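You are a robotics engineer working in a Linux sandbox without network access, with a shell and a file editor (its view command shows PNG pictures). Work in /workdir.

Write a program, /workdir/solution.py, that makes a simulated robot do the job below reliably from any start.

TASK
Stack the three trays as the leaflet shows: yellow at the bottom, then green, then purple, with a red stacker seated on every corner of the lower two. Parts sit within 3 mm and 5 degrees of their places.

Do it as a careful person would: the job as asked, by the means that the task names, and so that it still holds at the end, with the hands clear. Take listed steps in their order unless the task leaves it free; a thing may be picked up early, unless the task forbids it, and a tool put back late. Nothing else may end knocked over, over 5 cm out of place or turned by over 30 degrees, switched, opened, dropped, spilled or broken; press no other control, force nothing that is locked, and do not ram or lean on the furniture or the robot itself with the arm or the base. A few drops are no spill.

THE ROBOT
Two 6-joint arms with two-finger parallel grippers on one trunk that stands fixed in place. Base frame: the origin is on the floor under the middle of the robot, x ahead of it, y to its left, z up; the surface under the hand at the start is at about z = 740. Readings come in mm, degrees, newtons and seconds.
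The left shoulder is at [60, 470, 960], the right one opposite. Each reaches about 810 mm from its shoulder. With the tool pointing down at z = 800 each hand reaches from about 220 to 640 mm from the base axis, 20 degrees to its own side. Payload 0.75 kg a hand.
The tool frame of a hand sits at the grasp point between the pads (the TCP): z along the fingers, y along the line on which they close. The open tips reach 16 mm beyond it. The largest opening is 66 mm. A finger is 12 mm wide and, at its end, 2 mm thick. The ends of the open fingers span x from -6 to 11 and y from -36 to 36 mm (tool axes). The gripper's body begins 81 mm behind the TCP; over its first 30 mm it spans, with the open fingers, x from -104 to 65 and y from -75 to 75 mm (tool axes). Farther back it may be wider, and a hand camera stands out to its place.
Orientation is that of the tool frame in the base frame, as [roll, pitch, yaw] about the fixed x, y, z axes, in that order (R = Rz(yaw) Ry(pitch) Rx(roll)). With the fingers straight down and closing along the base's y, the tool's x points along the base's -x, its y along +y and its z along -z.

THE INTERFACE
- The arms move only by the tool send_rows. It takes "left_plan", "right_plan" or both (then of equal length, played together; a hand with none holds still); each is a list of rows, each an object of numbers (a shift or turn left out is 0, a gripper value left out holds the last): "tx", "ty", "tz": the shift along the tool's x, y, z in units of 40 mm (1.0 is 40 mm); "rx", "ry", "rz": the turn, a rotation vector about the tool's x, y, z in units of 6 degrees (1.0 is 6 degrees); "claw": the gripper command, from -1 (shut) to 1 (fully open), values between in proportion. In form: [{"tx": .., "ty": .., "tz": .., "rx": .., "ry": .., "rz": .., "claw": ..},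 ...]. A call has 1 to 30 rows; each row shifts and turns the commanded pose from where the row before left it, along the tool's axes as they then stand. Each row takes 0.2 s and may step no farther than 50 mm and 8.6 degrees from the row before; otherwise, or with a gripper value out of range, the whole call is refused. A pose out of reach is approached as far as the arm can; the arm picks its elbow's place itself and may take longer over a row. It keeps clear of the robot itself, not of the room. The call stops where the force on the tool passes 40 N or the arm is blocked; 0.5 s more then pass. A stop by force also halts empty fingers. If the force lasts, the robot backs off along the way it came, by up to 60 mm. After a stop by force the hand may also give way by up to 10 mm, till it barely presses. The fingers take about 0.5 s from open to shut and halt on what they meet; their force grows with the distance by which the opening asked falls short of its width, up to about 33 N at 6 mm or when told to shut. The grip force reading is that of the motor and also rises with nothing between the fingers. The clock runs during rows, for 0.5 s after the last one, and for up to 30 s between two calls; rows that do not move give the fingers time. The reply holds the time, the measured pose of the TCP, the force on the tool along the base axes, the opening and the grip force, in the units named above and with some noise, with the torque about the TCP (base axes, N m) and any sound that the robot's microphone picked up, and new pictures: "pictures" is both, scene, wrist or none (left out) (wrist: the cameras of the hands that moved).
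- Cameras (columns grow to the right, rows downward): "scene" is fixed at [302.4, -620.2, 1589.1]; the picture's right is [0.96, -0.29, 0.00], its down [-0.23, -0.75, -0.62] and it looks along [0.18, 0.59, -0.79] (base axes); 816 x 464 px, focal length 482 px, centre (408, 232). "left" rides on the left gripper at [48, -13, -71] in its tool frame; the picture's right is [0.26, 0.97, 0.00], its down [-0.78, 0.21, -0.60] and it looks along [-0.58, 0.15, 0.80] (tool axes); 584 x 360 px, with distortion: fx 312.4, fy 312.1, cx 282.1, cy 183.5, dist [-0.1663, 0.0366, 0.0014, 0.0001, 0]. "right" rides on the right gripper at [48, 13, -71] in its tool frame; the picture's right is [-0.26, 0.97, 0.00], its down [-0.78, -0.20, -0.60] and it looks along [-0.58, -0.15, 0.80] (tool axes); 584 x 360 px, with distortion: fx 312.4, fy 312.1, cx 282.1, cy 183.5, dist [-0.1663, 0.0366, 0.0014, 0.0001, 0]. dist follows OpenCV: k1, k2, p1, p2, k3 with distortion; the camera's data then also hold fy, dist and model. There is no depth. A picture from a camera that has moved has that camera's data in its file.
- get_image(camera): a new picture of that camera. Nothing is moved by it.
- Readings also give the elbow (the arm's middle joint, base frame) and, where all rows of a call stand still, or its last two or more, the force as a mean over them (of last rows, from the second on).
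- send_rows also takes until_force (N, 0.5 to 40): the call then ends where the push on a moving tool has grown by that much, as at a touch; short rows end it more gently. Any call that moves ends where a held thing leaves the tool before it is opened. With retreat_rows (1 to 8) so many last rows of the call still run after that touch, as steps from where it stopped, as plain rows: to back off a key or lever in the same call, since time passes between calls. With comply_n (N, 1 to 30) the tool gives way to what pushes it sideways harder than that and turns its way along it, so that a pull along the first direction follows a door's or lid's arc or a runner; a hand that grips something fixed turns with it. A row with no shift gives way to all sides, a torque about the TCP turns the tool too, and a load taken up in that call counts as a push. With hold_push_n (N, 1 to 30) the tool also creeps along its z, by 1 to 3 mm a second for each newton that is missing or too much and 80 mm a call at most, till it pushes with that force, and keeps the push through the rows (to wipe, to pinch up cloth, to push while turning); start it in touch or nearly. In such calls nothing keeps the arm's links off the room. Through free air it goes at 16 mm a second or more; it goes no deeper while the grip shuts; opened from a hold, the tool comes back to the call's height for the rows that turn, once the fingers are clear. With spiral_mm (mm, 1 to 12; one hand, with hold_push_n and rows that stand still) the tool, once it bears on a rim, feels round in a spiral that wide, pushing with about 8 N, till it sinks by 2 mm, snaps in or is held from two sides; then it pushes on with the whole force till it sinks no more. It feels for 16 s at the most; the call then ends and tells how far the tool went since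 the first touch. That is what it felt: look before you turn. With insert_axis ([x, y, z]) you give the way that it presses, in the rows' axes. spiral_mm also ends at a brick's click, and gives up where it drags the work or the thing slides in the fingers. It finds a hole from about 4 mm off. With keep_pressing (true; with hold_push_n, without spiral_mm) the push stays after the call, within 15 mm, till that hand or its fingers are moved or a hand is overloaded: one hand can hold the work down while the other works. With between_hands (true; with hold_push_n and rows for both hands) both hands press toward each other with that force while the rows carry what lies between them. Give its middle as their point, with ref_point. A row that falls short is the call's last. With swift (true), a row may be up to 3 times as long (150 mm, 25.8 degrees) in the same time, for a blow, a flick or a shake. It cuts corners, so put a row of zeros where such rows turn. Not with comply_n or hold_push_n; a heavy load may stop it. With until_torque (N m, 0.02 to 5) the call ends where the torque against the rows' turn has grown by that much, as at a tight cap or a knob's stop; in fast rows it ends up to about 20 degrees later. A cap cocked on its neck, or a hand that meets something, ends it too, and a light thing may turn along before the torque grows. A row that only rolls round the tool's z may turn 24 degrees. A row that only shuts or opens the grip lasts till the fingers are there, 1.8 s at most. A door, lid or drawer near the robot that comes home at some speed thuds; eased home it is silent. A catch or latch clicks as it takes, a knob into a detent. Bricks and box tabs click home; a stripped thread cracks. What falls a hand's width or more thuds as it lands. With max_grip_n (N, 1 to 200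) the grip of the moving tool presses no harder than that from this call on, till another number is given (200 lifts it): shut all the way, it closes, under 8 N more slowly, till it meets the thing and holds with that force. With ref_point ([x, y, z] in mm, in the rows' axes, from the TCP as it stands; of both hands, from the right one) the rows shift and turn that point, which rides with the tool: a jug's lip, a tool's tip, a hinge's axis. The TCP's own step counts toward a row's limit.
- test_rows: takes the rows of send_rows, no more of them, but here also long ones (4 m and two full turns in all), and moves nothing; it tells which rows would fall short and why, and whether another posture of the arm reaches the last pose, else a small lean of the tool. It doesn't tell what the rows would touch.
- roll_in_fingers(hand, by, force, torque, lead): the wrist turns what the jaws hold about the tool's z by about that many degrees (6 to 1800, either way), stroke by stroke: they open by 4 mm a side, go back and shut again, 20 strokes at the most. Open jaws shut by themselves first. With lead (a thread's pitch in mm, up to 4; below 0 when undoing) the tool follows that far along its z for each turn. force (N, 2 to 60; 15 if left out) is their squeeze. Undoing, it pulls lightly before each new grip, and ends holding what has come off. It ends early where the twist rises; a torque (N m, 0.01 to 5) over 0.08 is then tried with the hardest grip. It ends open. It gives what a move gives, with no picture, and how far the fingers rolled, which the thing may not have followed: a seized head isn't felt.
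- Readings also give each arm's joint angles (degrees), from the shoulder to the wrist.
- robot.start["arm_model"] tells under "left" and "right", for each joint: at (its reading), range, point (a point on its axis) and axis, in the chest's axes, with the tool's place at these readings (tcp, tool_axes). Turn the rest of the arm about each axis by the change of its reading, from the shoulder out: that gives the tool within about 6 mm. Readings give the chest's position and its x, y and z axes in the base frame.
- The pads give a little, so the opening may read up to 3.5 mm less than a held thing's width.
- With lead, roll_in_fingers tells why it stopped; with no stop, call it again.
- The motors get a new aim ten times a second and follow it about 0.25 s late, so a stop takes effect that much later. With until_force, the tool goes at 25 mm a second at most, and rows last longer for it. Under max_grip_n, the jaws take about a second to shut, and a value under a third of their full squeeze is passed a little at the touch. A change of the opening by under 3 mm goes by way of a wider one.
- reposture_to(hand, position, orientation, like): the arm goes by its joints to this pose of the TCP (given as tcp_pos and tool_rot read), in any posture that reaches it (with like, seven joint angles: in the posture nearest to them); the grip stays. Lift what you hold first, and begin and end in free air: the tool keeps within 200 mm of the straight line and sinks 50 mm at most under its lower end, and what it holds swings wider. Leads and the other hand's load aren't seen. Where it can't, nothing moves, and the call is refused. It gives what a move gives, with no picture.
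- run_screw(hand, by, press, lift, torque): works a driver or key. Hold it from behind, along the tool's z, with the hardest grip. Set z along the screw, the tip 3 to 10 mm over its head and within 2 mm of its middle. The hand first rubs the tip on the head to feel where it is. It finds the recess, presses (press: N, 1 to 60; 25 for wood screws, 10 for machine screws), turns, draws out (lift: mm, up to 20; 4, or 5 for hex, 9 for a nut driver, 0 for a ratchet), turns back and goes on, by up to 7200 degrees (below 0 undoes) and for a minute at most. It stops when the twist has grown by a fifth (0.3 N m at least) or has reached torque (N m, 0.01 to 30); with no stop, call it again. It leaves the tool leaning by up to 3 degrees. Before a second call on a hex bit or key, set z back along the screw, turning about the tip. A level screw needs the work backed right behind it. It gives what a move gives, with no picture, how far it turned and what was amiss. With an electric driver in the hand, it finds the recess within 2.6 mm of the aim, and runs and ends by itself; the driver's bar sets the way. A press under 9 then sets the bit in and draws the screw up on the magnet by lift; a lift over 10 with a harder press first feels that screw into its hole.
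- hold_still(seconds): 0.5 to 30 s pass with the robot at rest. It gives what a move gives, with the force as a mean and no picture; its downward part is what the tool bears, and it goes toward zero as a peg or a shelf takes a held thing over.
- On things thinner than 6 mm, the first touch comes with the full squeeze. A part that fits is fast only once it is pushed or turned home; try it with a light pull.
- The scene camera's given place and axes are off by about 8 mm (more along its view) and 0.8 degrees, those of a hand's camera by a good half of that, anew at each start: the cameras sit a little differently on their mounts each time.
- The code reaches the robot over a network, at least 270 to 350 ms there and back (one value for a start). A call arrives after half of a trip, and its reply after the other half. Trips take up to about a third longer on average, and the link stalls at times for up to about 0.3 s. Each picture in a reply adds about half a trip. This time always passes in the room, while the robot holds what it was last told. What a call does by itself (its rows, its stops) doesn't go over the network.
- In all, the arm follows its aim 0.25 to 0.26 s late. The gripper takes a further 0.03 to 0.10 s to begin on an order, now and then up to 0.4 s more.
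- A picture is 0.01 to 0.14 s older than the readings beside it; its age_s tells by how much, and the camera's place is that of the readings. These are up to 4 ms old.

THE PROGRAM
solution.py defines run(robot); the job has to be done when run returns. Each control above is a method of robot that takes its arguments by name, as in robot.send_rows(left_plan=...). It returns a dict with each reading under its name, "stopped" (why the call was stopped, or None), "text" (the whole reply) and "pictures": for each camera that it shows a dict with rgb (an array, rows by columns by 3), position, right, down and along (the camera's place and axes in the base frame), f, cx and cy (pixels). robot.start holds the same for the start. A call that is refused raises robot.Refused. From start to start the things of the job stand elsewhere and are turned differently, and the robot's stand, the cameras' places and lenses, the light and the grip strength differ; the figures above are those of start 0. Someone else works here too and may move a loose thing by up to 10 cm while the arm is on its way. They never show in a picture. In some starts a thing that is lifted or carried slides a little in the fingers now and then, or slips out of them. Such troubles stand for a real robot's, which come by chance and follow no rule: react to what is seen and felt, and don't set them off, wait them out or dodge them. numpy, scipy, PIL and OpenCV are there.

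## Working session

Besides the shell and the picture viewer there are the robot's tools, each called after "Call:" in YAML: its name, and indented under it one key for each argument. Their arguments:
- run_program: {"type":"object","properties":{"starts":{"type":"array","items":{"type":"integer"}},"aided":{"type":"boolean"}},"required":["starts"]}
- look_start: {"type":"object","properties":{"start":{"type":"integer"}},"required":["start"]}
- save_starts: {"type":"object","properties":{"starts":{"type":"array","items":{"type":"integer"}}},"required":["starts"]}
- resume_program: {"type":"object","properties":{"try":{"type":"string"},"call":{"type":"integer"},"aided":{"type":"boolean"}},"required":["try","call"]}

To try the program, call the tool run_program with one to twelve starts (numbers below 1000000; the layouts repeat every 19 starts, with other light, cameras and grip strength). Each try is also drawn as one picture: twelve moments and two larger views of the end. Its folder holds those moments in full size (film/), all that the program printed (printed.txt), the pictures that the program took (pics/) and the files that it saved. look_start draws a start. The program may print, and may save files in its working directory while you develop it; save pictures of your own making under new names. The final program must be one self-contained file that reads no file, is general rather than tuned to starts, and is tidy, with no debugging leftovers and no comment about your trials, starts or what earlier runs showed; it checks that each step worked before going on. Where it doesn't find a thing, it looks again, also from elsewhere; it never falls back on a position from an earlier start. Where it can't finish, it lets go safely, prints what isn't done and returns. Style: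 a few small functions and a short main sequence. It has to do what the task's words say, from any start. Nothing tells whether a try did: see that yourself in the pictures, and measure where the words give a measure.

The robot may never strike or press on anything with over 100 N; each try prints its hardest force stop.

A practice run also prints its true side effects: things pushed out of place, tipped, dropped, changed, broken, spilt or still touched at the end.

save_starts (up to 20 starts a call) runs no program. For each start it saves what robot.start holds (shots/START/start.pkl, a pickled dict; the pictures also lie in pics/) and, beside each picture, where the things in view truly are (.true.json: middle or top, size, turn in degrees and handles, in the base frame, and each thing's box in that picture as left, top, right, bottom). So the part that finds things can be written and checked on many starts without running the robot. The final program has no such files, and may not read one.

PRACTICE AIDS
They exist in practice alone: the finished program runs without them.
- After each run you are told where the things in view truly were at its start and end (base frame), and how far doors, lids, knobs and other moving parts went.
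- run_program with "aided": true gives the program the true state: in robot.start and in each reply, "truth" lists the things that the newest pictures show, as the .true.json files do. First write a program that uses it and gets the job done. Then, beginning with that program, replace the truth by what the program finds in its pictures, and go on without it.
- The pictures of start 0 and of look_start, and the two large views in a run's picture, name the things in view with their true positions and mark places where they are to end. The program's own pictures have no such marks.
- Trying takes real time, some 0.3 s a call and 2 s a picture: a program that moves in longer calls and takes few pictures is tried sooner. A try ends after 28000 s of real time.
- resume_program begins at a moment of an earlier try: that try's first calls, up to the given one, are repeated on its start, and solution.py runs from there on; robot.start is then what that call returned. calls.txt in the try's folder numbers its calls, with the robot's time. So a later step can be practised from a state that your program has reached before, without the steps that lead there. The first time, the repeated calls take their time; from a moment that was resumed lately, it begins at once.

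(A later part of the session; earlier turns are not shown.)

```bash
cd /workdir; ls . runs/003_start0 runs/003_start0/*/; head -60 runs/003_start0/printed.txt | cut -c1-300; cat runs/003_start0/calls.txt | cut -c1-200
```

```text
.:
base.py
mont.py
pics
runs
shots
solution.py
start0
t1.py
v

runs/003_start0:
calls.txt
film
film.png
log.pkl
pics
printed.txt
solution.py

runs/003_start0/film/:
00_0s.png
01_0s.png
02_7s.png
03_7s.png
04_13s.png
05_13s.png
06_21s.png
07_21s.png
08_26s.png
09_26s.png
10_26s.png
11_26s.png

runs/003_start0/pics/:
000_left.json
000_left.png
000_right.json
000_right.png
000_scene.json
000_scene.png
001_left.json
001_left.png
002_left.json
002_left.png
003_left.json
003_left.png
006_right.json
006_right.png
007_right.json
007_right.png
008_right.json
008_right.png
010_right.json
010_right.png
011_right.json
011_right.png
013_right.json
013_right.png
014_right.json
014_right.png
/workdir/runs/003_start0 ['.link', 'solution.py', 'printed.txt', 'pics'] True
['Refused', 'start']
CMD [540, 20, 1010] [180.  28. 165.]
clock: 1.6
left_tcp_pos: [481.8, 31.4, 1023.6]
left_tool_rot: [-178.6, 20.1, 169.6]
left_contact_force: [-4.5, 4.0, -0.8]
left_ft_torque: [-0.25, -0.09, -0.03]
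left_gripper_width: 65.9
left_grip_force: 0.1
left_joint angles: [49.9, 53.0, 0.0, 13.9, -11.6, 96.4, 36.2]
left_elbow: [237.9, 259.0, 1092.9]
left hand out of reach, approached as far as the arm can: row 4 (row 4: the arm is stretched; short by 18.0 mm and 3.0 degrees)
right_tcp_pos: [351.8, -303.6, 992.1]
right_tool_rot: [-179.8, -0.3, -179.8]
right_contact_force: [-3.1, -1.7, -2.2]
right_ft_torque: [0.13, -0.24, 0.0]
right_gripper_width: 65.9
right_grip_force: 0.0
right_joint angles: [29.7, -2.6, 0.0, 106.2, 0.0, 76.8, 29.5]
right_elbow: [99.8, -446.9, 1261.7]
left joints allow a turn about the tool's z of: [210.0, -140.0]
chest position: [0.0, -0.0, 960.1]
chest axes: [[1.0, 0.0, 0.0], [0.0, 1.0, 0.0], [0.0, 0.0, 1.0]]
CMD [620, -20, 930] [180.  28. 165.]
clock: 2.8
left_tcp_pos: [487.0, 30.4, 1012.1]
left_tool_rot: [-178.9, 19.9, 169.6]
left_contact_force: [-2.8, 1.8, 0.3]
left_ft_torque: [-0.19, -0.18, -0.04]
left_gripper_width: 65.9
left_grip_force: 0.0
left_joint angles: [49.6, 54.9, 0.0, 12.4, -11.6, 96.2, 36.0]
left_elbow: [241.1, 257.2, 1084.1]
left hand out of reach, approached as far as the arm can: row 1 (row 1: the arm is stretched; short by 30.0 mm and 0.0 degrees)
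right_tcp_pos: [351.8, -303.5, 992.2]
right_tool_rot: [-179.8, -0.3, -179.8]
right_contact_force: [-3.1, -1.5, -2.0]
right_ft_torque: [0.13, -0.16, 0.01]
right_gripper_width: 65.9
right_grip_force: 0.0
right_joint angles: [29.7, -2.6, 0.0, 106.2, 0.0, 76.8, 29.5]
right_elbow: [99.8, -446.9, 1261.7]
left joints allow a turn about the tool's z of: [210.0, -140.0]
chest position: [0.0, -0.0, 960.1]
chest axes: [[1.0, 0.0, 0.0], [0.0, 1.0, 0.0], [0.0, 0.0, 1.0]]
CMD [650, 30, 1000] [180.  28. 165.]
clock: 4.0
left_tcp_pos: [490.7, 36.7, 1006.3]
left_tool_rot: [-179.8, 18.9, 169.4]
left_contact_force: [0.9, -1.6, -2.1]
left_ft_torque: [0.16, 0.05, 0.07]
left_gripper_width: 65.9
left_grip_force: 0.1
left_joint angles: [48.9, 55.6, 0.0, 11.9, -11.5, 97.2, 35.3]
left_elbow: [244.9, 257.9, 1080.0]
left hand out of reach, approached as far as the arm can: row 1 (row 1: the arm is stretched; short by 21.0 mm and 0.0 degrees)
right_tcp_pos: [351.9, -303.5, 992.3]
right_tool_rot: [-179.8, -0.3, -179.8]
right_contact_force: [-3.4, -0.9, -1.9]
1 1.6 s send_rows
2 2.8 s send_rows
3 4.0 s send_rows
4 7.2 s send_rows
5 9.3 s send_rows
6 10.8 s send_rows
7 13.1 s send_rows
8 16.2 s send_rows
9 20.6 s send_rows
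10 23.8 s send_rows
11 25.8 s send_rows
```

```bash
cd /workdir; cat > mg.py <<'E'
import sys
from PIL import Image
# usage: mg.py out cols scale files...  (file[:l,t,r,b])
out,cols,sc=sys.argv[1],int(sys.argv[2]),float(sys.argv[3])
ims=[]
for f in sys.argv[4:]:
    b=None
    if ':' in f: f,b=f.split(':');b=tuple(map(int,b.split(',')))
    im=Image.open(f).convert('RGB')
    if b: im=im.crop(b)
    ims.append(im.resize((int(im.width*sc),int(im.height*sc)),Image.BICUBIC))
w=max(i.width for i in ims);h=max(i.height for i in ims)
M=Image.new('RGB',(w*cols,h*((len(ims)+cols-1)//cols)))
for k,i in enumerate(ims): M.paste(i,(k%cols*w,k//cols*h))
M.save(out)
E
P=runs/003_start0/pics; python3 mg.py v/a.png 1 2.5 $P/003_left.png;  python3 mg.py v/b.png 2 1.4 $P/00[678]_right.png $P/01[034]_right.png
```

```text
(no output)
```

View /workdir/v/a.png

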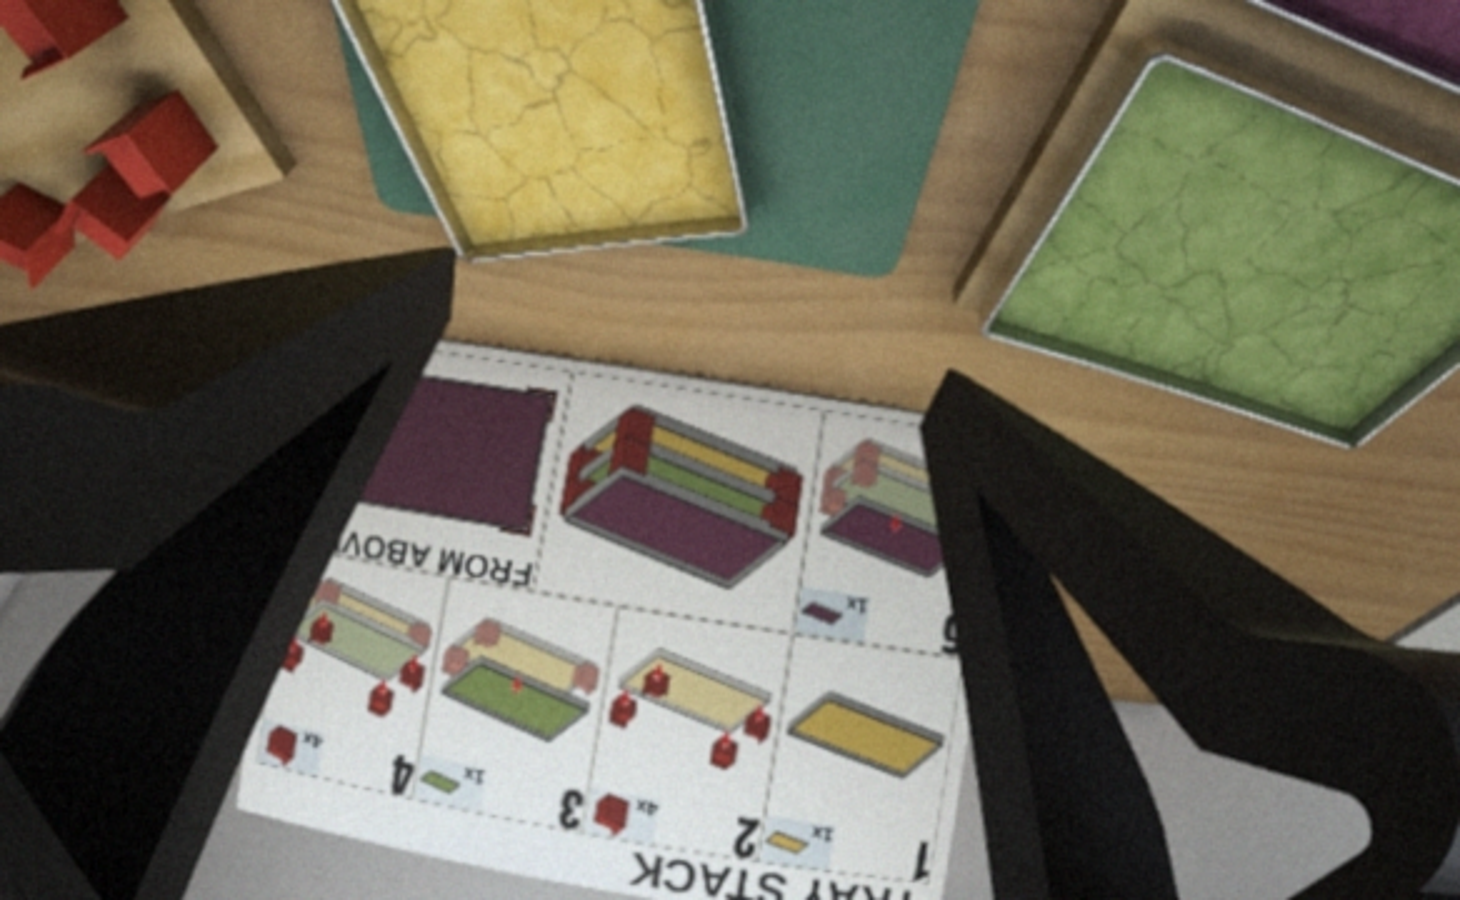

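View /workdir/v/b.png

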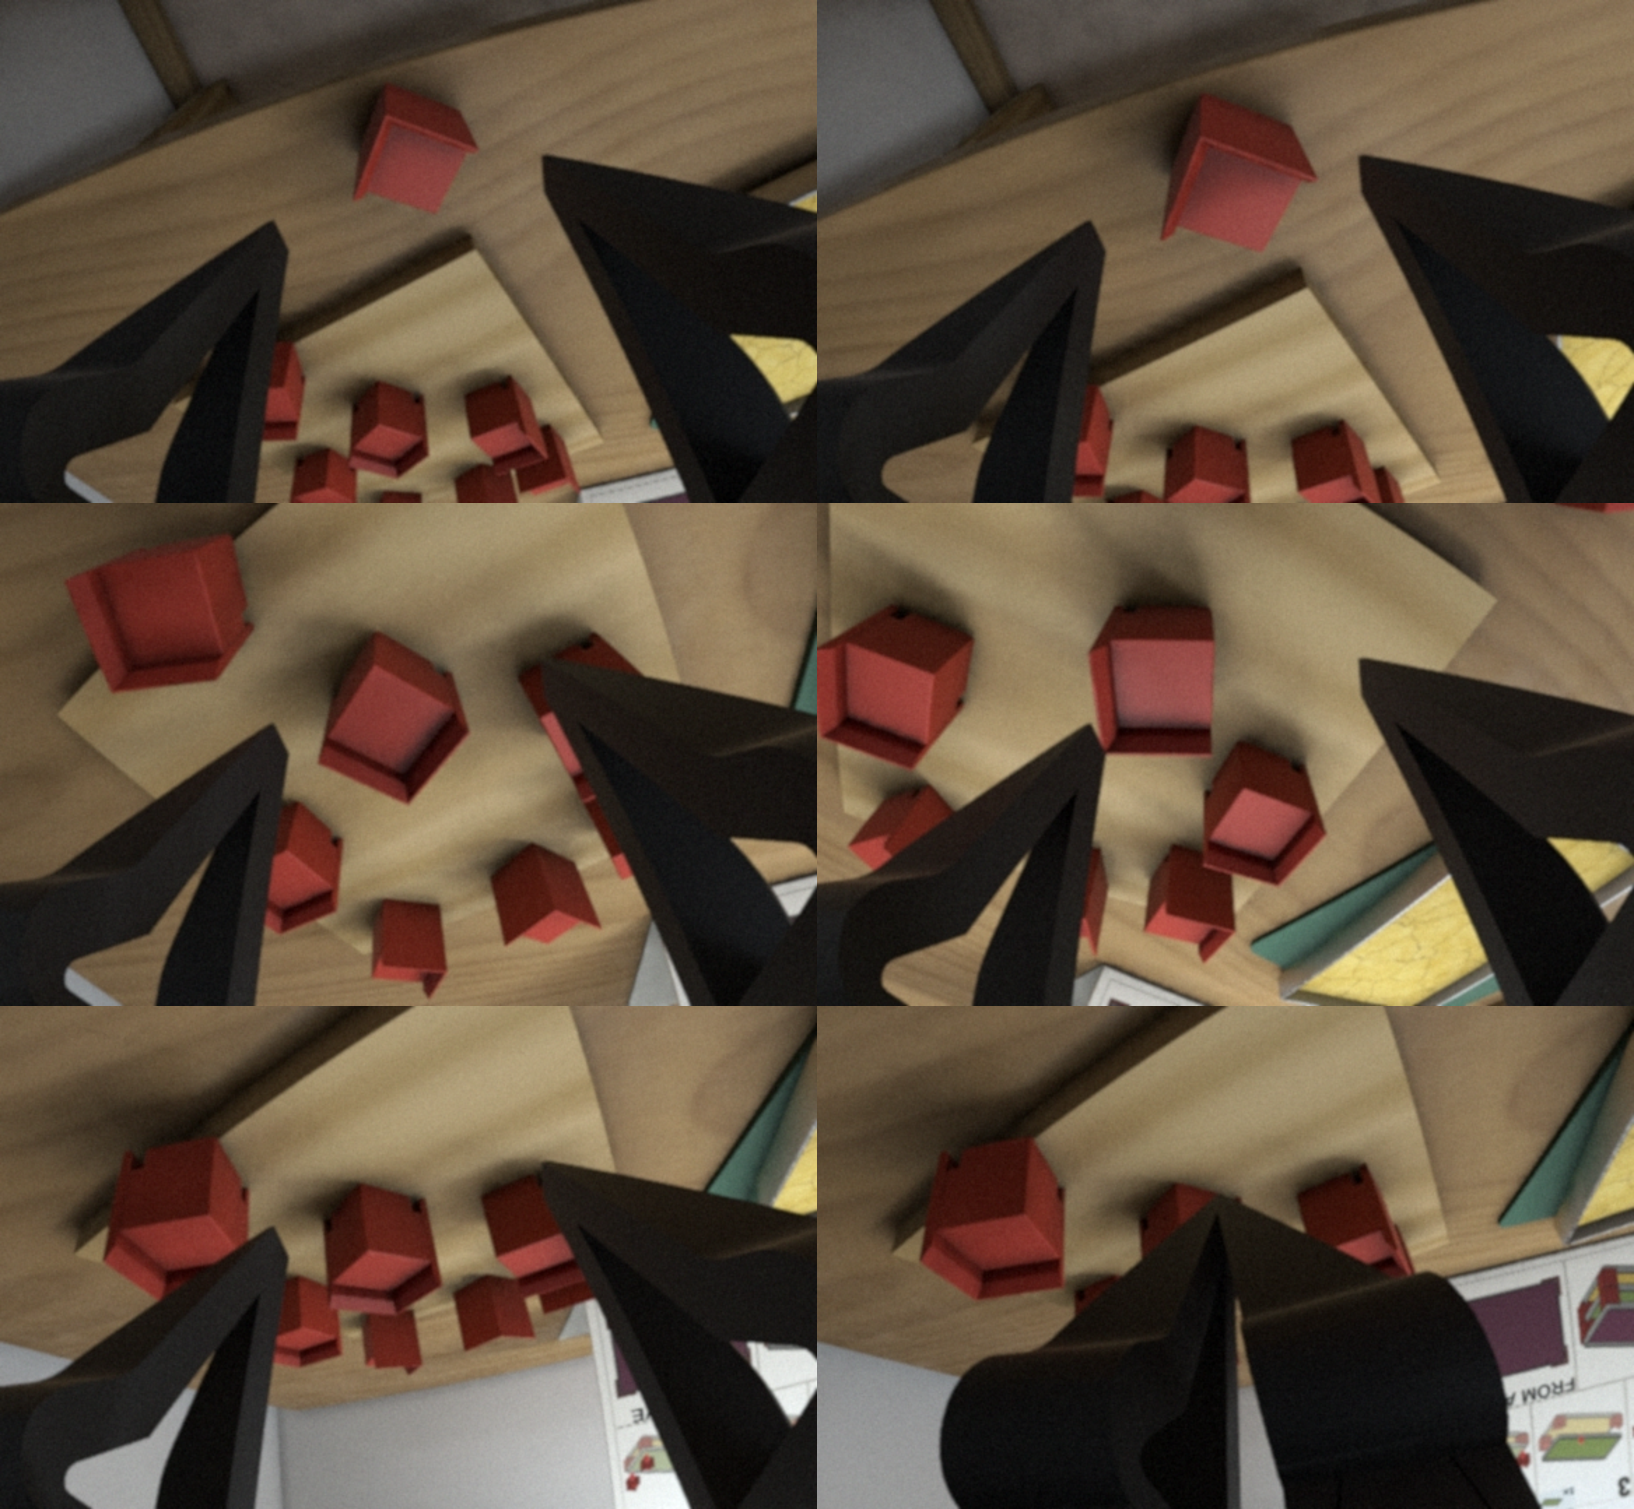

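```bash
cd /workdir; grep -E "CMD|right_tcp|right_tool|right_joint|reach" runs/003_start0/printed.txt | tail -29
cat > kin.py <<'E'
import numpy as np, cv2, pickle, time, os
from scipy.spatial.transform import Rotation as Rot
def Rof(rpy): return Rot.from_euler('xyz',rpy,degrees=True).as_matrix()
def Rx(a):
    c,s=np.cos(np.radians(a)),np.sin(np.radians(a));return np.array([[1,0,0],[0,c,-s],[0,s,c]])
def Ry(a):
    c,s=np.cos(np.radians(a)),np.sin(np.radians(a));return np.array([[c,0,s],[0,1,0],[-s,0,c]])
def Rz(a):
    c,s=np.cos(np.radians(a)),np.sin(np.radians(a));return np.array([[c,-s,0],[s,c,0],[0,0,1]])
DOWN=np.diag([-1.,1,-1])
def T(R=np.eye(3),p=(0,0,0)):
    M=np.eye(4);M[:3,:3]=R;M[:3,3]=p;return M
inv=np.linalg.inv
SH={'left':np.array([60,470,960.]),'right':np.array([60,-470,960.])}
UP=np.hypot(59.55,300);UA=np.degrees(np.arctan2(59.55,300));FORE=300;HAND=199.75
def fk(side,q):
    R=Rz(q[0])@Ry(q[1]);p=SH[side]+R@[59.55,0,300]
    R=R@Ry(q[2]-90);p=p+R[:,0]*FORE
    R=R@Rx(q[3])@Ry(q[4])@Rx(q[5]);p=p+R[:,0]*HAND
    return T(R@Ry(90),p)
def ik(side,M,flip=False):
    w=M[:3,3]-HAND*M[:3,2]-SH[side]
    q1=np.degrees(np.arctan2(w[1],w[0]));r=np.hypot(w[0],w[1]);d=np.hypot(r,w[2])
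    if d>UP+FORE: return None
    a=np.degrees(np.arccos((UP**2+d*d-FORE**2)/(2*UP*d)));b=np.degrees(np.arccos((FORE**2+d*d-UP**2)/(2*FORE*d)))
    e=np.degrees(np.arctan2(r,w[2]));q2=e-a-UA;q3=e+b-q2
    W=(Rz(q1)@Ry(q2+q3-90)).T@M[:3,:3]@Ry(-90)
    s=-1 if flip else 1
    q5=s*np.degrees(np.arccos(np.clip(W[0,0],-1,1)))
    q4=np.degrees(np.arctan2(s*W[1,0],-s*W[2,0]));q6=np.degrees(np.arctan2(s*W[0,1],s*W[0,2]))
    return np.array([q1,q2,q3,q4,q5,q6])
def qread(r,side):
    q=np.array(r[side+'_joint angles'])[[0,1,3,4,5,6]]
    return q*[-1,1,1,-1,1,-1] if side=='left' else q
def tread(r,side): return T(Rof(r[side+'_tool_rot']),r[side+'_tcp_pos'])
def row(A,B):
    D=inv(A)@B;t=D[:3,3]/40;r=np.degrees(Rot.from_matrix(D[:3,:3]).as_rotvec())/6
    return dict(zip(('tx','ty','tz','rx','ry','rz'),map(float,(*t,*r))))
def interp(A,B,n):
    rv=Rot.from_matrix(A[:3,:3].T@B[:3,:3]).as_rotvec()
    return [T(A[:3,:3]@Rot.from_rotvec(rv*i/n).as_matrix(),A[:3,3]+(B[:3,3]-A[:3,3])*i/n) for i in range(1,n+1)]
LOG=[]
class Arm:
    def __init__(s,robot,side):
        s.r=robot;s.side=side;s.last=robot.start;s.cmd=s.pose()
    def pose(s): return tread(s.last,s.side)
    def play(s,poses,claw=None,**kw):
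        rows=[]
        for P in poses:
            rows.append(row(s.cmd,P));s.cmd=P
            if claw is not None: rows[-1]['claw']=claw
        while rows:
            s.last=s.r.send_rows(**{s.side+'_plan':rows[:30]},**(kw if len(rows)<=30 else {}));rows=rows[30:]
            if s.last['stopped'] or 'reach' in s.last['text']: print('!!',s.last['stopped'],[l for l in s.last['text'].split('\n') if 'reach' in l])
        s.last['cmd']=s.cmd;s.last['side']=s.side;LOG.append(s.last)
        return s.last
    def go(s,M=None,claw=None,step=40,wait=0,**kw):
        M=s.cmd if M is None else M
        D=inv(s.cmd)@M
        n=int(max(1,np.ceil(np.linalg.norm(D[:3,3])/step),np.ceil(np.degrees(Rot.from_matrix(D[:3,:3]).magnitude())/8)))
        return s.play(interp(s.cmd,M,n)+[M]*wait,claw,**kw)
def tool(p,az=0,tilt=0,roll=0): return T(Rz(az)@Ry(-tilt)@DOWN@Rz(roll),p)
np.set_printoptions(precision=2,suppress=True,linewidth=200)
E
python3 -c "
from kin import *
for r in pickle.load(open('runs/003_start0/log.pkl','rb'))[2:]:
    for s in('left','right'):
        M=tread(r,s);print(s,ik(s,M)-qread(r,s),(fk(s,qread(r,s))-M)[:3,3])
" | head -8
cat > solution.py <<'E'
import sys; sys.path.insert(0,'/workdir')
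from kin import *
def run(robot):
    A=Arm(robot,'right');L=Arm(robot,'left')
    L.go(tool([350,300,1000]))
    t0=time.time()
    for M in (tool([520,-130,900],0,30),tool([400,-350,900],0,0)):
        A.go(M,wait=3)
        q0=ik('right',M)
        for d in list(np.arange(0,2.01,.25))+list(np.arange(1.75,-2.01,-.25))+list(np.arange(-1.75,.01,.25))+[0,0]:
            A.play([fk('right',q0+d)])
            print(d,ik('right',A.pose())-q0-d,A.last['right_contact_force'],A.last['clock'])
        r=robot.hold_still(seconds=10);print(ik('right',tread(r,'right'))-q0)
    print(time.time()-t0)
E
```

```text
right_joint angles: [29.7, -2.6, 0.0, 106.2, 0.0, 76.8, 29.5]
CMD [340, -290, 840] [180.   0. 180.]
right_tcp_pos: [343.4, -290.4, 846.6]
right_tool_rot: [179.5, 0.9, -179.8]
right_joint angles: [32.4, 9.5, 0.0, 122.3, -0.1, 47.3, 32.1]
CMD [350, -290, 810] [180.   0. 180.]
right_tcp_pos: [349.1, -291.0, 813.3]
right_tool_rot: [179.9, 0.2, -179.9]
right_joint angles: [31.8, 15.2, 0.0, 122.2, -0.1, 42.4, 31.7]
CMD [500, -340, 830] [180.   0. 180.]
right_tcp_pos: [498.8, -339.2, 831.8]
right_tool_rot: [179.9, 0.2, -179.9]
right_joint angles: [16.6, 30.2, 0.0, 91.5, 0.1, 58.1, 16.4]
CMD [500, -340, 830] [-180.    0. -120.]
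right_tcp_pos: [499.1, -339.2, 831.7]
right_tool_rot: [179.8, 0.2, -120.2]
right_joint angles: [16.5, 30.4, 0.0, 91.2, 0.3, 58.4, -43.6]
CMD [560, -320, 830] [180.   0. 120.]
right_tcp_pos: [559.0, -320.1, 831.1]
right_tool_rot: [-180.0, -0.1, 120.1]
right_joint angles: [16.7, 41.5, 0.0, 70.8, 0.1, 67.6, 76.5]
CMD [440, -320, 830] [180.  30. 180.]
right_tcp_pos: [440.1, -321.5, 822.3]
right_tool_rot: [-179.3, 29.1, -179.8]
right_joint angles: [28.0, 15.2, 0.0, 126.9, -49.4, 18.1, 72.7]
CMD [440, -320, 830] [180.  30. 180.]
right_tcp_pos: [440.1, -321.0, 822.7]
right_tool_rot: [-179.5, 29.3, 180.0]
right_joint angles: [28.1, 15.2, 0.0, 126.9, -50.0, 18.1, 73.6]Traceback (most recent call last):
  File "<string>", line 5, in <module>
    M=tread(r,s);print(s,ik(s,M)-qread(r,s),(fk(s,qread(r,s))-M)[:3,3])
                         ~~~~~~~^~~~~~~~~~~
TypeError: unsupported operand type(s) for -: 'NoneType' and 'float'
```

Call:
run_program:
  starts: [0]

```text
start 0: the program ran to its end; ended at 103 s after 75 calls; force stops 0; side effects: none; picture: runs/004_start0/film.png
truly, at the start (base frame, mm): egg tray middle [539.0, -68.0, 755.0], turned -166.0 degrees; pea soup tray middle [614.0, 280.0, 765.0], turned -99.0 degrees; berry puree tray middle [440.0, 308.0, 765.0], turned -99.0 degrees; corner stacker middle [356.0, -290.0, 761.0], turned -38.0 degrees; corner stacker middle [518.0, -349.0, 776.0], turned 131.0 degrees; corner stacker middle [460.0, -403.0, 776.0], turned 78.0 degrees; corner stacker middle [538.0, -280.0, 776.0], turned -163.0 degrees; corner stacker middle [581.0, -418.0, 776.0], turned 107.0 degrees; corner stacker middle [607.0, -259.0, 776.0], turned -73.0 degrees; corner stacker middle [648.0, -307.0, 776.0], turned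 -49.0 degrees; corner stacker middle [668.0, -386.0, 776.0], turned -119.0 degrees; stacker board middle [560.0, -349.0, 747.0], turned -73.0 degrees; green mat middle [568.0, -23.0, 742.0], turned -92.0 degrees; tray board middle [527.0, 294.0, 747.0], turned -99.0 degrees
truly, at the end (base frame, mm): egg tray middle [539.0, -68.0, 755.0], turned -166.0 degrees; pea soup tray middle [614.0, 280.0, 765.0], turned -99.0 degrees; berry puree tray middle [440.0, 308.0, 765.0], turned -99.0 degrees; corner stacker middle [356.0, -290.0, 761.0], turned -38.0 degrees; corner stacker middle [518.0, -349.0, 776.0], turned 131.0 degrees; corner stacker middle [460.0, -403.0, 776.0], turned 78.0 degrees; corner stacker middle [538.0, -280.0, 776.0], turned -163.0 degrees; corner stacker middle [581.0, -418.0, 776.0], turned 107.0 degrees; corner stacker middle [607.0, -259.0, 776.0], turned -73.0 degrees; corner stacker middle [648.0, -307.0, 776.0], turned -49.0 degrees; corner stacker middle [668.0, -386.0, 776.0], turned -119.0 degrees; stacker board middle [560.0, -349.0, 747.0], turned -73.0 degrees; tray board middle [527.0, 294.0, 747.0], turned -99.0 degrees; green mat middle [568.0, -23.0, 742.0], turned -92.0 degrees
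4, 0.1] 39.0
0.0 [ 0.    0.18 -0.19 -0.44 -0.2   0.28] [5.4, 3.5, 1.4] 40.1
0 [ 0.01  0.19 -0.19 -0.4  -0.07  0.27] [2.0, -0.8, 1.1] 41.1
0 [ 0.01  0.17 -0.11 -0.43 -0.13  0.31] [0.7, 0.5, 0.6] 42.2
[ 0.06  0.21  0.04 -0.37 -0.08  0.2 ]
0.0 [ 0.03  1.35 -0.42  0.28  0.05 -0.01] [9.2, 4.2, -3.8] 57.0
0.25 [-0.14  1.   -0.28  0.14 -0.21 -0.34] [10.7, 2.8, -2.2] 58.1
0.5 [-0.05  0.71 -0.47 -0.02  0.02 -0.4 ] [8.2, 1.4, -1.4] 59.1
0.75 [-0.16  0.42 -0.46  0.06 -0.01 -0.26] [7.5, 1.3, -0.2] 60.1
1.0 [-0.1   0.27 -0.44  0.12 -0.2  -0.46] [5.9, 1.8, 0.5] 61.2
1.25 [ 0.06 -0.06 -0.33 -0.13 -0.3   0.09] [4.6, 1.0, 0.8] 62.2
1.5 [ 0.01 -0.27 -0.54  0.02 -0.02 -0.16] [2.0, -0.4, 2.5] 63.2
1.75 [-0.07 -0.57 -0.36  0.09 -0.33 -0.  ] [1.6, 1.6, 3.5] 64.3
2.0 [-0.09 -0.53 -0.57  0.06  0.09 -0.14] [0.1, -0.4, 1.9] 65.3
1.75 [ 0.   -0.26 -0.28  0.31  0.29  0.05] [1.9, 1.4, 3.4] 66.3
1.5 [ 0.19 -0.05  0.    0.38  0.5   0.03] [-5.3, -0.7, -0.6] 67.4
1.25 [0.26 0.21 0.19 0.21 0.19 0.2 ] [-1.7, 0.3, 0.5] 68.5
1.0 [0.3  0.47 0.46 0.   0.24 0.46] [-3.5, -0.9, -2.0] 69.5
0.75 [0.1  0.73 0.35 0.4  0.46 0.  ] [-3.8, 0.4, -3.0] 70.7
0.5 [0.31 0.93 0.42 0.24 0.33 0.12] [-0.4, -0.4, -3.0] 71.7
0.25 [0.23 1.17 0.25 0.24 0.44 0.17] [0.7, 0.9, -3.8] 72.8
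0.0 [0.19 1.37 0.33 0.28 0.45 0.34] [-0.8, 0.2, -5.2] 73.8
-0.25 [ 0.1   1.45  0.49  0.45  0.23 -0.1 ] [-0.3, 1.4, -5.7] 74.8
-0.5 [0.23 1.44 0.34 0.21 0.23 0.18] [3.7, 2.4, -5.3] 75.9
-0.75 [0.08 1.36 0.54 0.46 0.22 0.13] [0.4, 0.8, -5.9] 76.9
-1.0 [ 0.09  1.42  0.36  0.31  0.36 -0.27] [2.0, 0.6, -4.5] 77.9
-1.25 [ 0.03  1.55  0.37  0.58  0.34 -0.23] [0.8, 0.5, -6.0] 79.0
-1.5 [0.29 1.5  0.56 0.07 0.21 0.21] [0.3, 0.5, -5.0] 80.1
-1.75 [0.19 1.63 0.39 0.41 0.24 0.26] [0.0, 0.3, -6.6] 81.1
-2.0 [0.14 1.45 0.45 0.39 0.24 0.04] [2.1, 1.0, -5.1] 82.1
-1.75 [-0.01  1.13  0.16  0.04 -0.19 -0.16] [8.6, 2.2, -1.0] 83.1
-1.5 [-0.07  0.85 -0.08  0.04 -0.27  0.05] [6.7, 1.4, -1.5] 84.1
-1.25 [ 0.01  0.59 -0.31 -0.2  -0.11  0.02] [5.0, 0.9, -1.5] 85.1
-1.0 [-0.05  0.34 -0.38 -0.1  -0.23 -0.11] [4.7, 2.3, 0.6] 86.2
-0.75 [-0.14  0.05 -0.18  0.11 -0.28 -0.33] [4.4, 1.0, 1.2] 87.2
-0.5 [ 0.1  -0.15 -0.31 -0.06 -0.4  -0.13] [4.0, 0.6, 1.9] 88.2
-0.25 [-0.06 -0.44 -0.25 -0.1  -0.36  0.01] [2.9, 0.1, 2.9] 89.3
0.0 [-0.14 -0.56 -0.32  0.31 -0.17 -0.29] [-1.1, -0.4, 2.6] 90.3
0 [-0.13 -0.54 -0.28  0.35 -0.13 -0.31] [-1.3, -1.5, 1.8] 91.3
0 [-0.09 -0.53 -0.23  0.35 -0.19 -0.37] [-0.9, -0.6, 2.5] 92.4
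[-0.08 -0.42 -0.09  0.39 -0.03 -0.38]
100.68574666976929
```

```bash
cd /workdir; head -38 runs/004*/printed.txt
```

```text
0.0 [-0.1  -0.27  0.07  0.08  0.55 -0.3 ] [-9.7, -8.1, 0.4] 6.1
0.25 [-0.08 -0.19 -0.37  0.05  0.4  -0.14] [-5.0, -5.5, 1.5] 7.3
0.5 [-0.04 -0.22 -0.63 -0.33  0.4  -0.07] [-1.6, -2.6, 3.2] 8.3
0.75 [-0.15 -0.27 -0.72 -0.07  0.16 -0.32] [0.0, 0.0, 3.0] 9.3
1.0 [-0.18 -0.32 -0.61 -0.13 -0.11 -0.04] [1.6, 1.4, 3.3] 10.3
1.25 [-0.18 -0.22 -0.76  0.12  0.28 -0.42] [-1.2, -4.2, 2.0] 11.4
1.5 [-0.1  -0.4  -0.43 -0.24  0.08 -0.02] [2.9, 0.7, 4.1] 12.4
1.75 [-0.05 -0.47 -0.4  -0.33 -0.21 -0.04] [0.1, -0.3, 3.0] 13.4
2.0 [-0.13 -0.33 -0.61 -0.11  0.11 -0.31] [-1.4, -1.9, 2.7] 14.4
1.75 [ 0.13 -0.07 -0.34  0.17  0.48 -0.06] [-7.5, -7.5, 0.6] 15.5
1.5 [ 0.19  0.21 -0.15  0.1   0.78  0.3 ] [-9.9, -8.2, -0.5] 16.6
1.25 [ 0.18  0.49 -0.01  0.05  0.55  0.22] [-5.0, -4.0, -0.5] 17.7
1.0 [0.07 0.71 0.21 0.2  0.38 0.02] [-4.8, -3.7, -1.6] 18.7
0.75 [ 0.27  0.92  0.43 -0.15  0.51  0.24] [-3.6, -3.4, -1.6] 19.8
0.5 [ 0.3   1.22  0.08 -0.3   0.85  0.38] [-4.8, -4.5, -2.4] 20.9
0.25 [ 0.2   1.45  0.19 -0.31  0.08  0.11] [3.1, 3.4, -2.3] 22.0
0.0 [ 0.29  1.72  0.29 -0.25  0.36  0.3 ] [-3.0, -2.6, -4.8] 23.0
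-0.25 [0.16 1.89 0.04 0.05 0.58 0.17] [-2.9, -2.7, -5.2] 24.1
-0.5 [ 0.2   2.11  0.21 -0.09  0.48 -0.06] [2.2, 2.3, -5.0] 25.1
-0.75 [ 0.19  2.24  0.34 -0.13  0.48  0.08] [0.7, 2.1, -5.7] 26.1
-1.0 [ 0.29  2.32  0.13 -0.24  0.71  0.48] [-0.6, 0.2, -6.1] 27.3
-1.25 [0.22 2.15 0.22 0.07 0.41 0.14] [2.6, 3.4, -3.5] 28.4
-1.5 [0.21 2.21 0.33 0.04 0.32 0.08] [3.1, 2.7, -4.5] 29.4
-1.75 [0.23 2.33 0.17 0.23 0.66 0.33] [-0.1, 1.6, -4.5] 30.6
-2.0 [ 0.2   2.42 -0.09  0.11  0.79  0.27] [1.2, 2.0, -5.1] 31.8
-1.75 [-0.08  2.02 -0.34 -0.2   0.28 -0.1 ] [6.0, 5.2, -2.7] 32.9
-1.5 [ 0.01  1.76 -0.5  -0.41  0.04  0.02] [10.2, 9.0, -2.4] 33.9
-1.25 [-0.05  1.49 -0.44 -0.09  0.04 -0.18] [6.4, 5.1, -2.2] 34.9
-1.0 [-0.11  1.15 -0.36 -0.11 -0.27 -0.33] [8.0, 7.5, -0.5] 35.9
-0.75 [-0.01  0.93 -0.35 -0.34 -0.03  0.22] [8.0, 6.5, 0.2] 36.9
-0.5 [-0.1   0.7  -0.16 -0.46 -0.14  0.11] [3.2, 4.3, -0.4] 38.0
-0.25 [-0.05  0.44 -0.36 -0.11 -0.05  0.07] [0.7, 1.4, 0.1] 39.0
0.0 [ 0.    0.18 -0.19 -0.44 -0.2   0.28] [5.4, 3.5, 1.4] 40.1
0 [ 0.01  0.19 -0.19 -0.4  -0.07  0.27] [2.0, -0.8, 1.1] 41.1
0 [ 0.01  0.17 -0.11 -0.43 -0.13  0.31] [0.7, 0.5, 0.6] 42.2
[ 0.06  0.21  0.04 -0.37 -0.08  0.2 ]
0.0 [ 0.03  1.35 -0.42  0.28  0.05 -0.01] [9.2, 4.2, -3.8] 57.0
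0.25 [-0.14  1.   -0.28  0.14 -0.21 -0.34] [10.7, 2.8, -2.2] 58.1
```

```bash
cd /workdir; cat > solution.py <<'E'
import sys; sys.path.insert(0,'/workdir')
from kin import *
def run(robot):
  try:
    A=Arm(robot,'right');L=Arm(robot,'left')
    L.go(tool([350,300,1000]))
    A.go(tool([356,-290,840],52));A.go(tool([356,-290,768],52),wait=2,pictures='wrist');A.go(claw=-1,wait=3,pictures='wrist')
    print(A.last['right_gripper_width'],A.last['right_grip_force'])
    A.go(tool([356,-290,900],52),pictures='wrist')
    A.go(tool([420,-20,950],80,80),wait=2)
    L.go(tool([420,150,960],-80,70))
    L.go(tool([420,35,950],-80,70),wait=2,pictures='wrist')
    for r in (45,90,135):
        A.go(tool([420,-20,950],80,80,-r),wait=2);L.go(pictures='wrist')
    L.go(tool([420,150,960],-80,70))
    A.go(tool([400,-20,950],80,10),wait=2)
    L.go(tool([400,20,925],-90,55),wait=2,pictures='wrist')
    L.go(tool([400,150,925],-90,55))
    A.go(tool([400,-20,950],80,10,90),wait=2)
    L.go(tool([400,20,925],-90,55),wait=2,pictures='wrist')
    L.go(tool([400,150,925],-90,55))
    A.go(tool([356,-290,900],52))
    # tray
    c=np.array([440,308,0.]);n=Rz(-9)@[1,0,0]
    g=c-n*74
    L.go(tool(g+[0,0,850],-99),claw=0,pictures='wrist')
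    L.go(tool(g+[0,0,800],-99),wait=2,pictures='wrist')
    for z in range(790,745,-5):
        r=L.go(tool(g+[0,0,z],-99));print(z,r['left_tcp_pos'],r['left_contact_force'])
    L.go(tool(g+[0,0,765],-99),pictures='wrist')
    r=L.go(claw=-1,wait=3,pictures='wrist');print(r['left_gripper_width'])
    for z in (790,810,830,870):
        r=L.go(tool(g+[0,0,z],-99),step=8,wait=3,pictures='both');print(z,r['left_tcp_pos'],r['left_tool_rot'],r['left_contact_force'],[t for t in r['truth'] if 'berry' in t['name']])
  finally:
    pickle.dump(LOG,open('log.pkl','wb'))
E
```

```text
(no output)
```

Call:
run_program:
  starts: [0]
  aided: true

```text
start 0: the program ran to its end; ended at 73 s after 39 calls; force stops 1, the hardest at 40 N; side effects: st tray2 is still touched; st corner0 is still touched; picture: runs/005_start0/film.png
truly, at the start (base frame, mm): egg tray middle [539.0, -68.0, 755.0], turned -166.0 degrees; pea soup tray middle [614.0, 280.0, 765.0], turned -99.0 degrees; berry puree tray middle [440.0, 308.0, 765.0], turned -99.0 degrees; corner stacker middle [356.0, -290.0, 761.0], turned -38.0 degrees; corner stacker middle [518.0, -349.0, 776.0], turned 131.0 degrees; corner stacker middle [460.0, -403.0, 776.0], turned 78.0 degrees; corner stacker middle [538.0, -280.0, 776.0], turned -163.0 degrees; corner stacker middle [581.0, -418.0, 776.0], turned 107.0 degrees; corner stacker middle [607.0, -259.0, 776.0], turned -73.0 degrees; corner stacker middle [648.0, -307.0, 776.0], turned -49.0 degrees; corner stacker middle [668.0, -386.0, 776.0], turned -119.0 degrees; stacker board middle [560.0, -349.0, 747.0], turned -73.0 degrees; green mat middle [568.0, -23.0, 742.0], turned -92.0 degrees; tray board middle [527.0, 294.0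, 747.0], turned -99.0 degrees
truly, at the end (base frame, mm): egg tray middle [539.0, -68.0, 755.0], turned -166.0 degrees; pea soup tray middle [614.0, 280.0, 765.0], turned -99.0 degrees; berry puree tray middle [438.0, 310.0, 863.0], turned -96.0 degrees; corner stacker middle [264.0, -230.0, 862.0], turned -63.0 degrees; corner stacker middle [518.0, -349.0, 776.0], turned 131.0 degrees; corner stacker middle [460.0, -403.0, 776.0], turned 78.0 degrees; corner stacker middle [538.0, -280.0, 776.0], turned -163.0 degrees; corner stacker middle [581.0, -418.0, 776.0], turned 107.0 degrees; corner stacker middle [607.0, -259.0, 776.0], turned -73.0 degrees; corner stacker middle [648.0, -307.0, 776.0], turned -49.0 degrees; corner stacker middle [668.0, -386.0, 776.0], turned -119.0 degrees; tray board middle [527.0, 294.0, 747.0], turned -99.0 degrees; stacker board middle [560.0, -349.0, 747.0], turned -73.0 degrees; green mat middle [568.0, -23.0, 742.0], turned -92.0 degrees
33.3 33.3
!! None ['right hand out of reach, approached as far as the arm can: row 6 (row 6: joint 6 at its end (1 is at the shoulder); short by 1.0 mm and 7.0 degrees)']
!! None ['right hand out of reach, approached as far as the arm can: row 1 (row 1: joint 6 at its end (1 is at the shoulder); short by 1.0 mm and 7.0 degrees)']
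!! None ['right hand out of reach, approached as far as the arm can: row 1 (row 1: joint 6 at its end (1 is at the shoulder); short by 1.0 mm and 7.0 degrees)']
!! None ['right hand out of reach, approached as far as the arm can: row 14 (row 14: joint 2 at its end (1 is at the shoulder); short by 2.0 mm and 6.0 degrees)']
790 [369.2, 316.2, 795.9] [1.8, -1.3, 3.6]
785 [369.1, 315.0, 790.9] [0.9, 0.0, 4.5]
780 [369.3, 315.3, 785.8] [2.0, -0.6, 4.4]
775 [369.5, 315.1, 780.8] [2.3, -1.0, 3.5]
770 [370.1, 315.0, 779.5] [-1.3, 1.5, 14.5]
765 [371.7, 314.2, 779.2] [-5.9, 3.4, 25.9]
760 [374.0, 312.7, 778.9] [-9.9, 5.5, 33.9]
!! stopped in row 1 (left hand): the force on the tool passed its limit at 40 N (the readings are from after the stop); the commanded pose is now the measured one []
755 [375.6, 311.2, 778.9] [0.0, 0.9, 3.2]
750 [377.8, 310.8, 778.9] [-1.8, 0.8, 6.0]
2.6
790 [369.2, 314.9, 803.4] [178.7, 1.2, 80.8] [2.4, -1.9, -9.6] [{'name': 'berry puree tray', 'centre': [443.0, 311.0, 784.0], 'size': [240.0, 150.0, 20.0], 'yaw': -95.0, 'tilt': 2, 'foot_top_z': [772.0, 797.0]}]
810 [366.6, 316.4, 822.0] [179.0, 1.2, 80.9] [0.2, 1.0, -11.2] [{'name': 'berry puree tray', 'centre': [439.0, 311.0, 803.0], 'size': [240.0, 150.0, 20.0], 'yaw': -95.0, 'tilt': 2, 'foot_top_z': [789.0, 816.0]}]
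830 [366.4, 316.4, 841.7] [179.0, 1.2, 80.8] [-0.2, 0.0, -9.7] [{'name': 'berry puree tray', 'centre': [439.0, 311.0, 822.0], 'size': [240.0, 150.0, 20.0], 'yaw': -95.0, 'tilt': 2, 'foot_top_z': [809.0, 836.0]}]
870 [365.6, 317.4, 881.5] [179.0, 1.2, 80.8] [1.4, -0.3, -10.4] [{'name': 'berry puree tray', 'centre': [438.0, 310.0, 862.0], 'size': [240.0, 150.0, 20.0], 'yaw': -96.0, 'tilt': 2, 'foot_top_z': [847.0, 877.0]}]
```

```bash
cd /workdir; ls runs/005*/pics/*.png | xargs -n1 basename | tr '\n' ' '
```

```text
000_left.png 000_right.png 000_scene.png 003_right.png 005_right.png 006_right.png 010_left.png 013_left.png 015_left.png 018_left.png 022_left.png 026_left.png 030_left.png 031_left.png 043_left.png 045_left.png 046_left.png 046_scene.png 047_left.png 047_scene.png 048_left.png 048_scene.png 049_left.png 049_scene.png 
```

```bash
cd /workdir; P=runs/005_start0/pics; python3 mg.py v/b.png 3 1 $P/00[356]_right.png $P/0{10,13,15,18,22,26,31,43,49}_left.png
```

```text
(no output)
```

View /workdir/v/b.png

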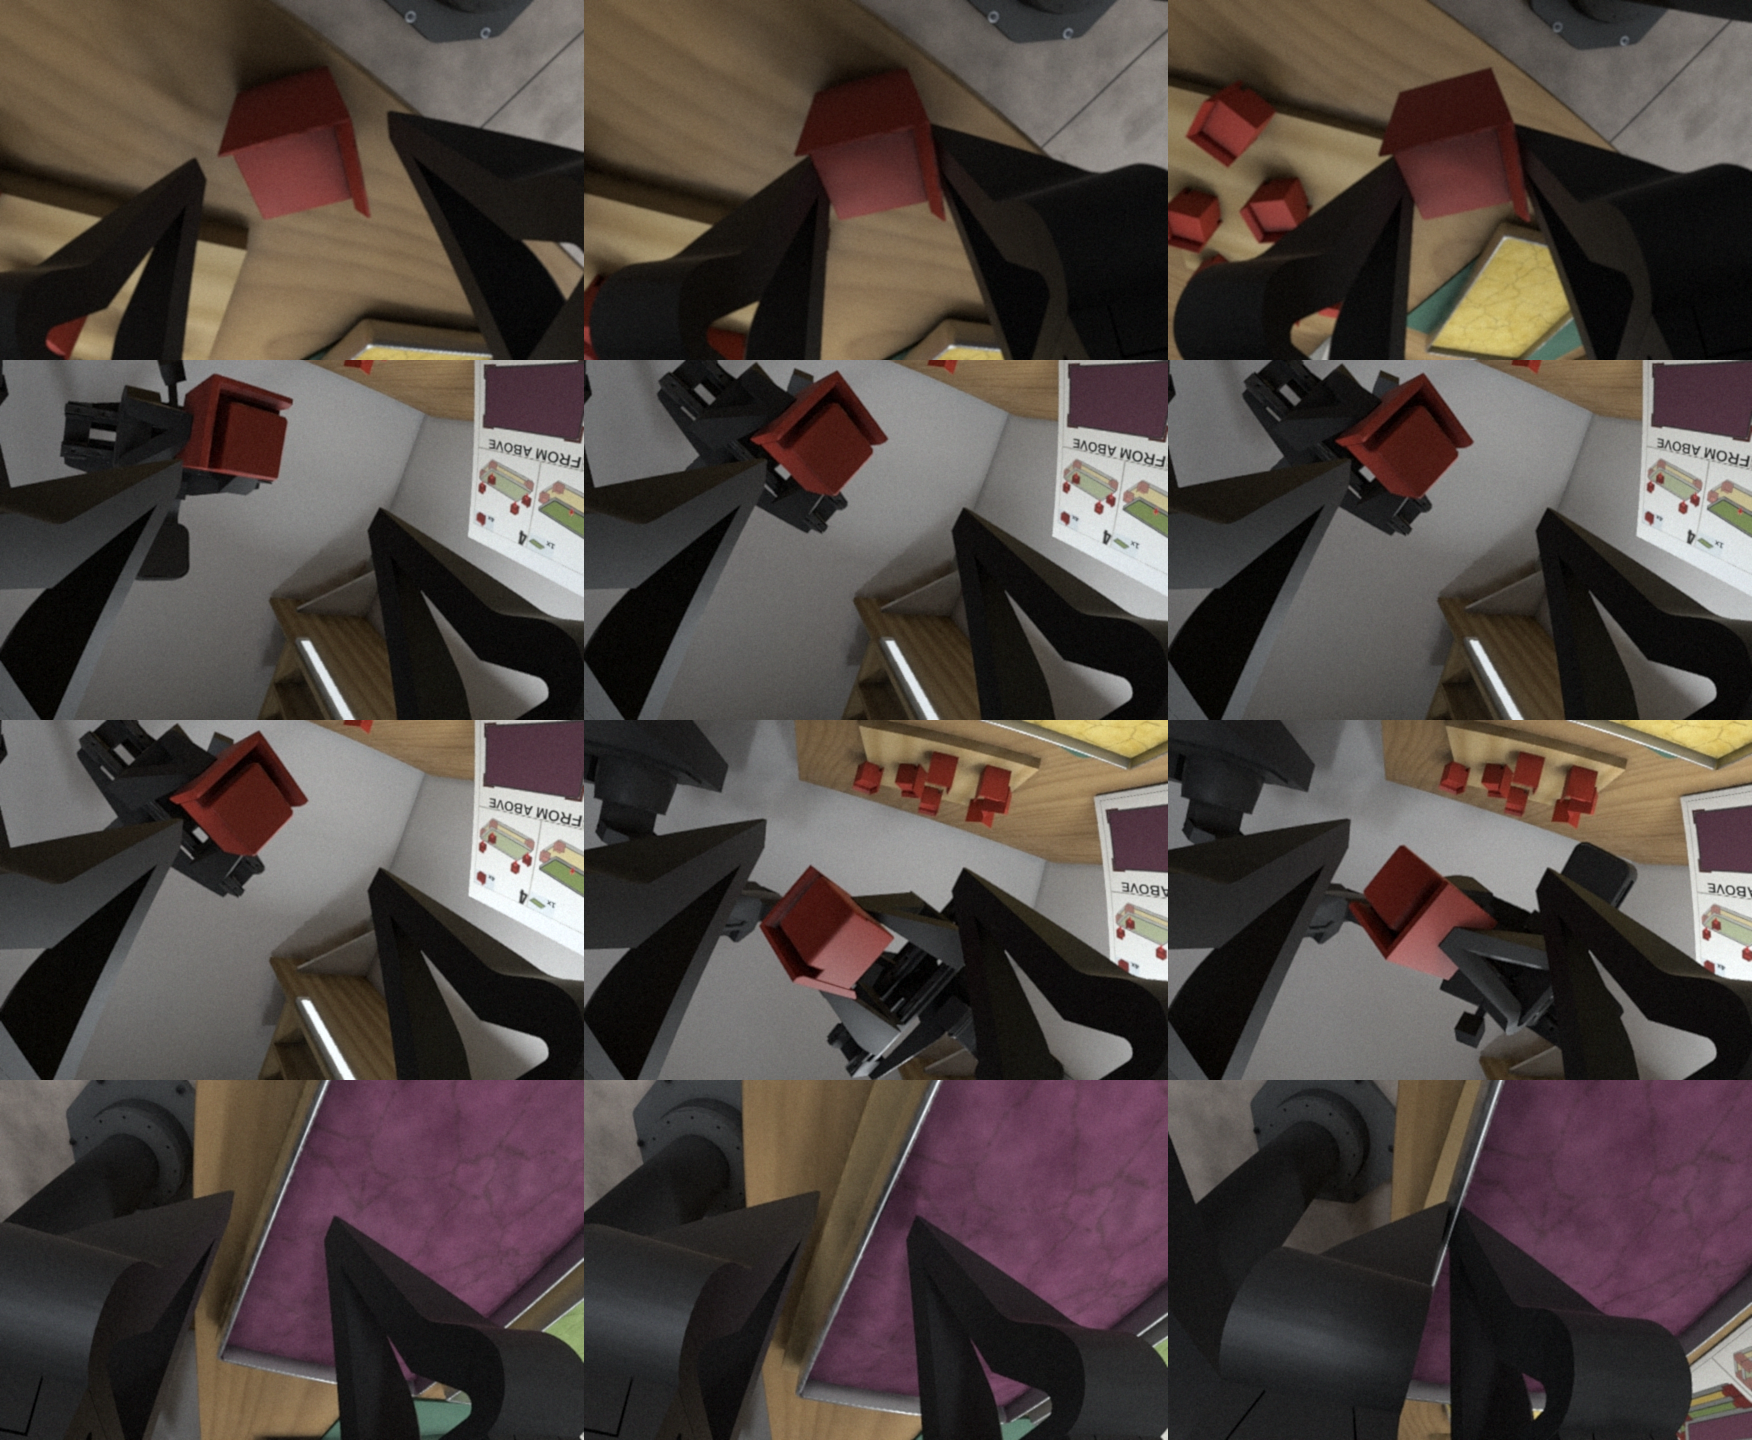

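```bash
cd /workdir; python3 -c "
from PIL import Image
import numpy as np,cv2
P='runs/005_start0/pics/'
ims=[]
for f,(x,y) in (('010_left',(165,0)),('013_left',(160,0)),('026_left',(168,138)),('030_left',(185,115))):
    im=np.array(Image.open(P+f+'.png').convert('RGB'))[y:y+150,x:x+150]
    im=cv2.resize(im,None,fx=4.5,fy=4.5,interpolation=cv2.INTER_CUBIC)
    ims.append((np.clip(im/160.,0,1)**0.7*255).astype('uint8'))
Image.fromarray(np.vstack([np.hstack(ims[:2]),np.hstack(ims[2:])])).save('v/a.png')"
```

```text
(no output)
```

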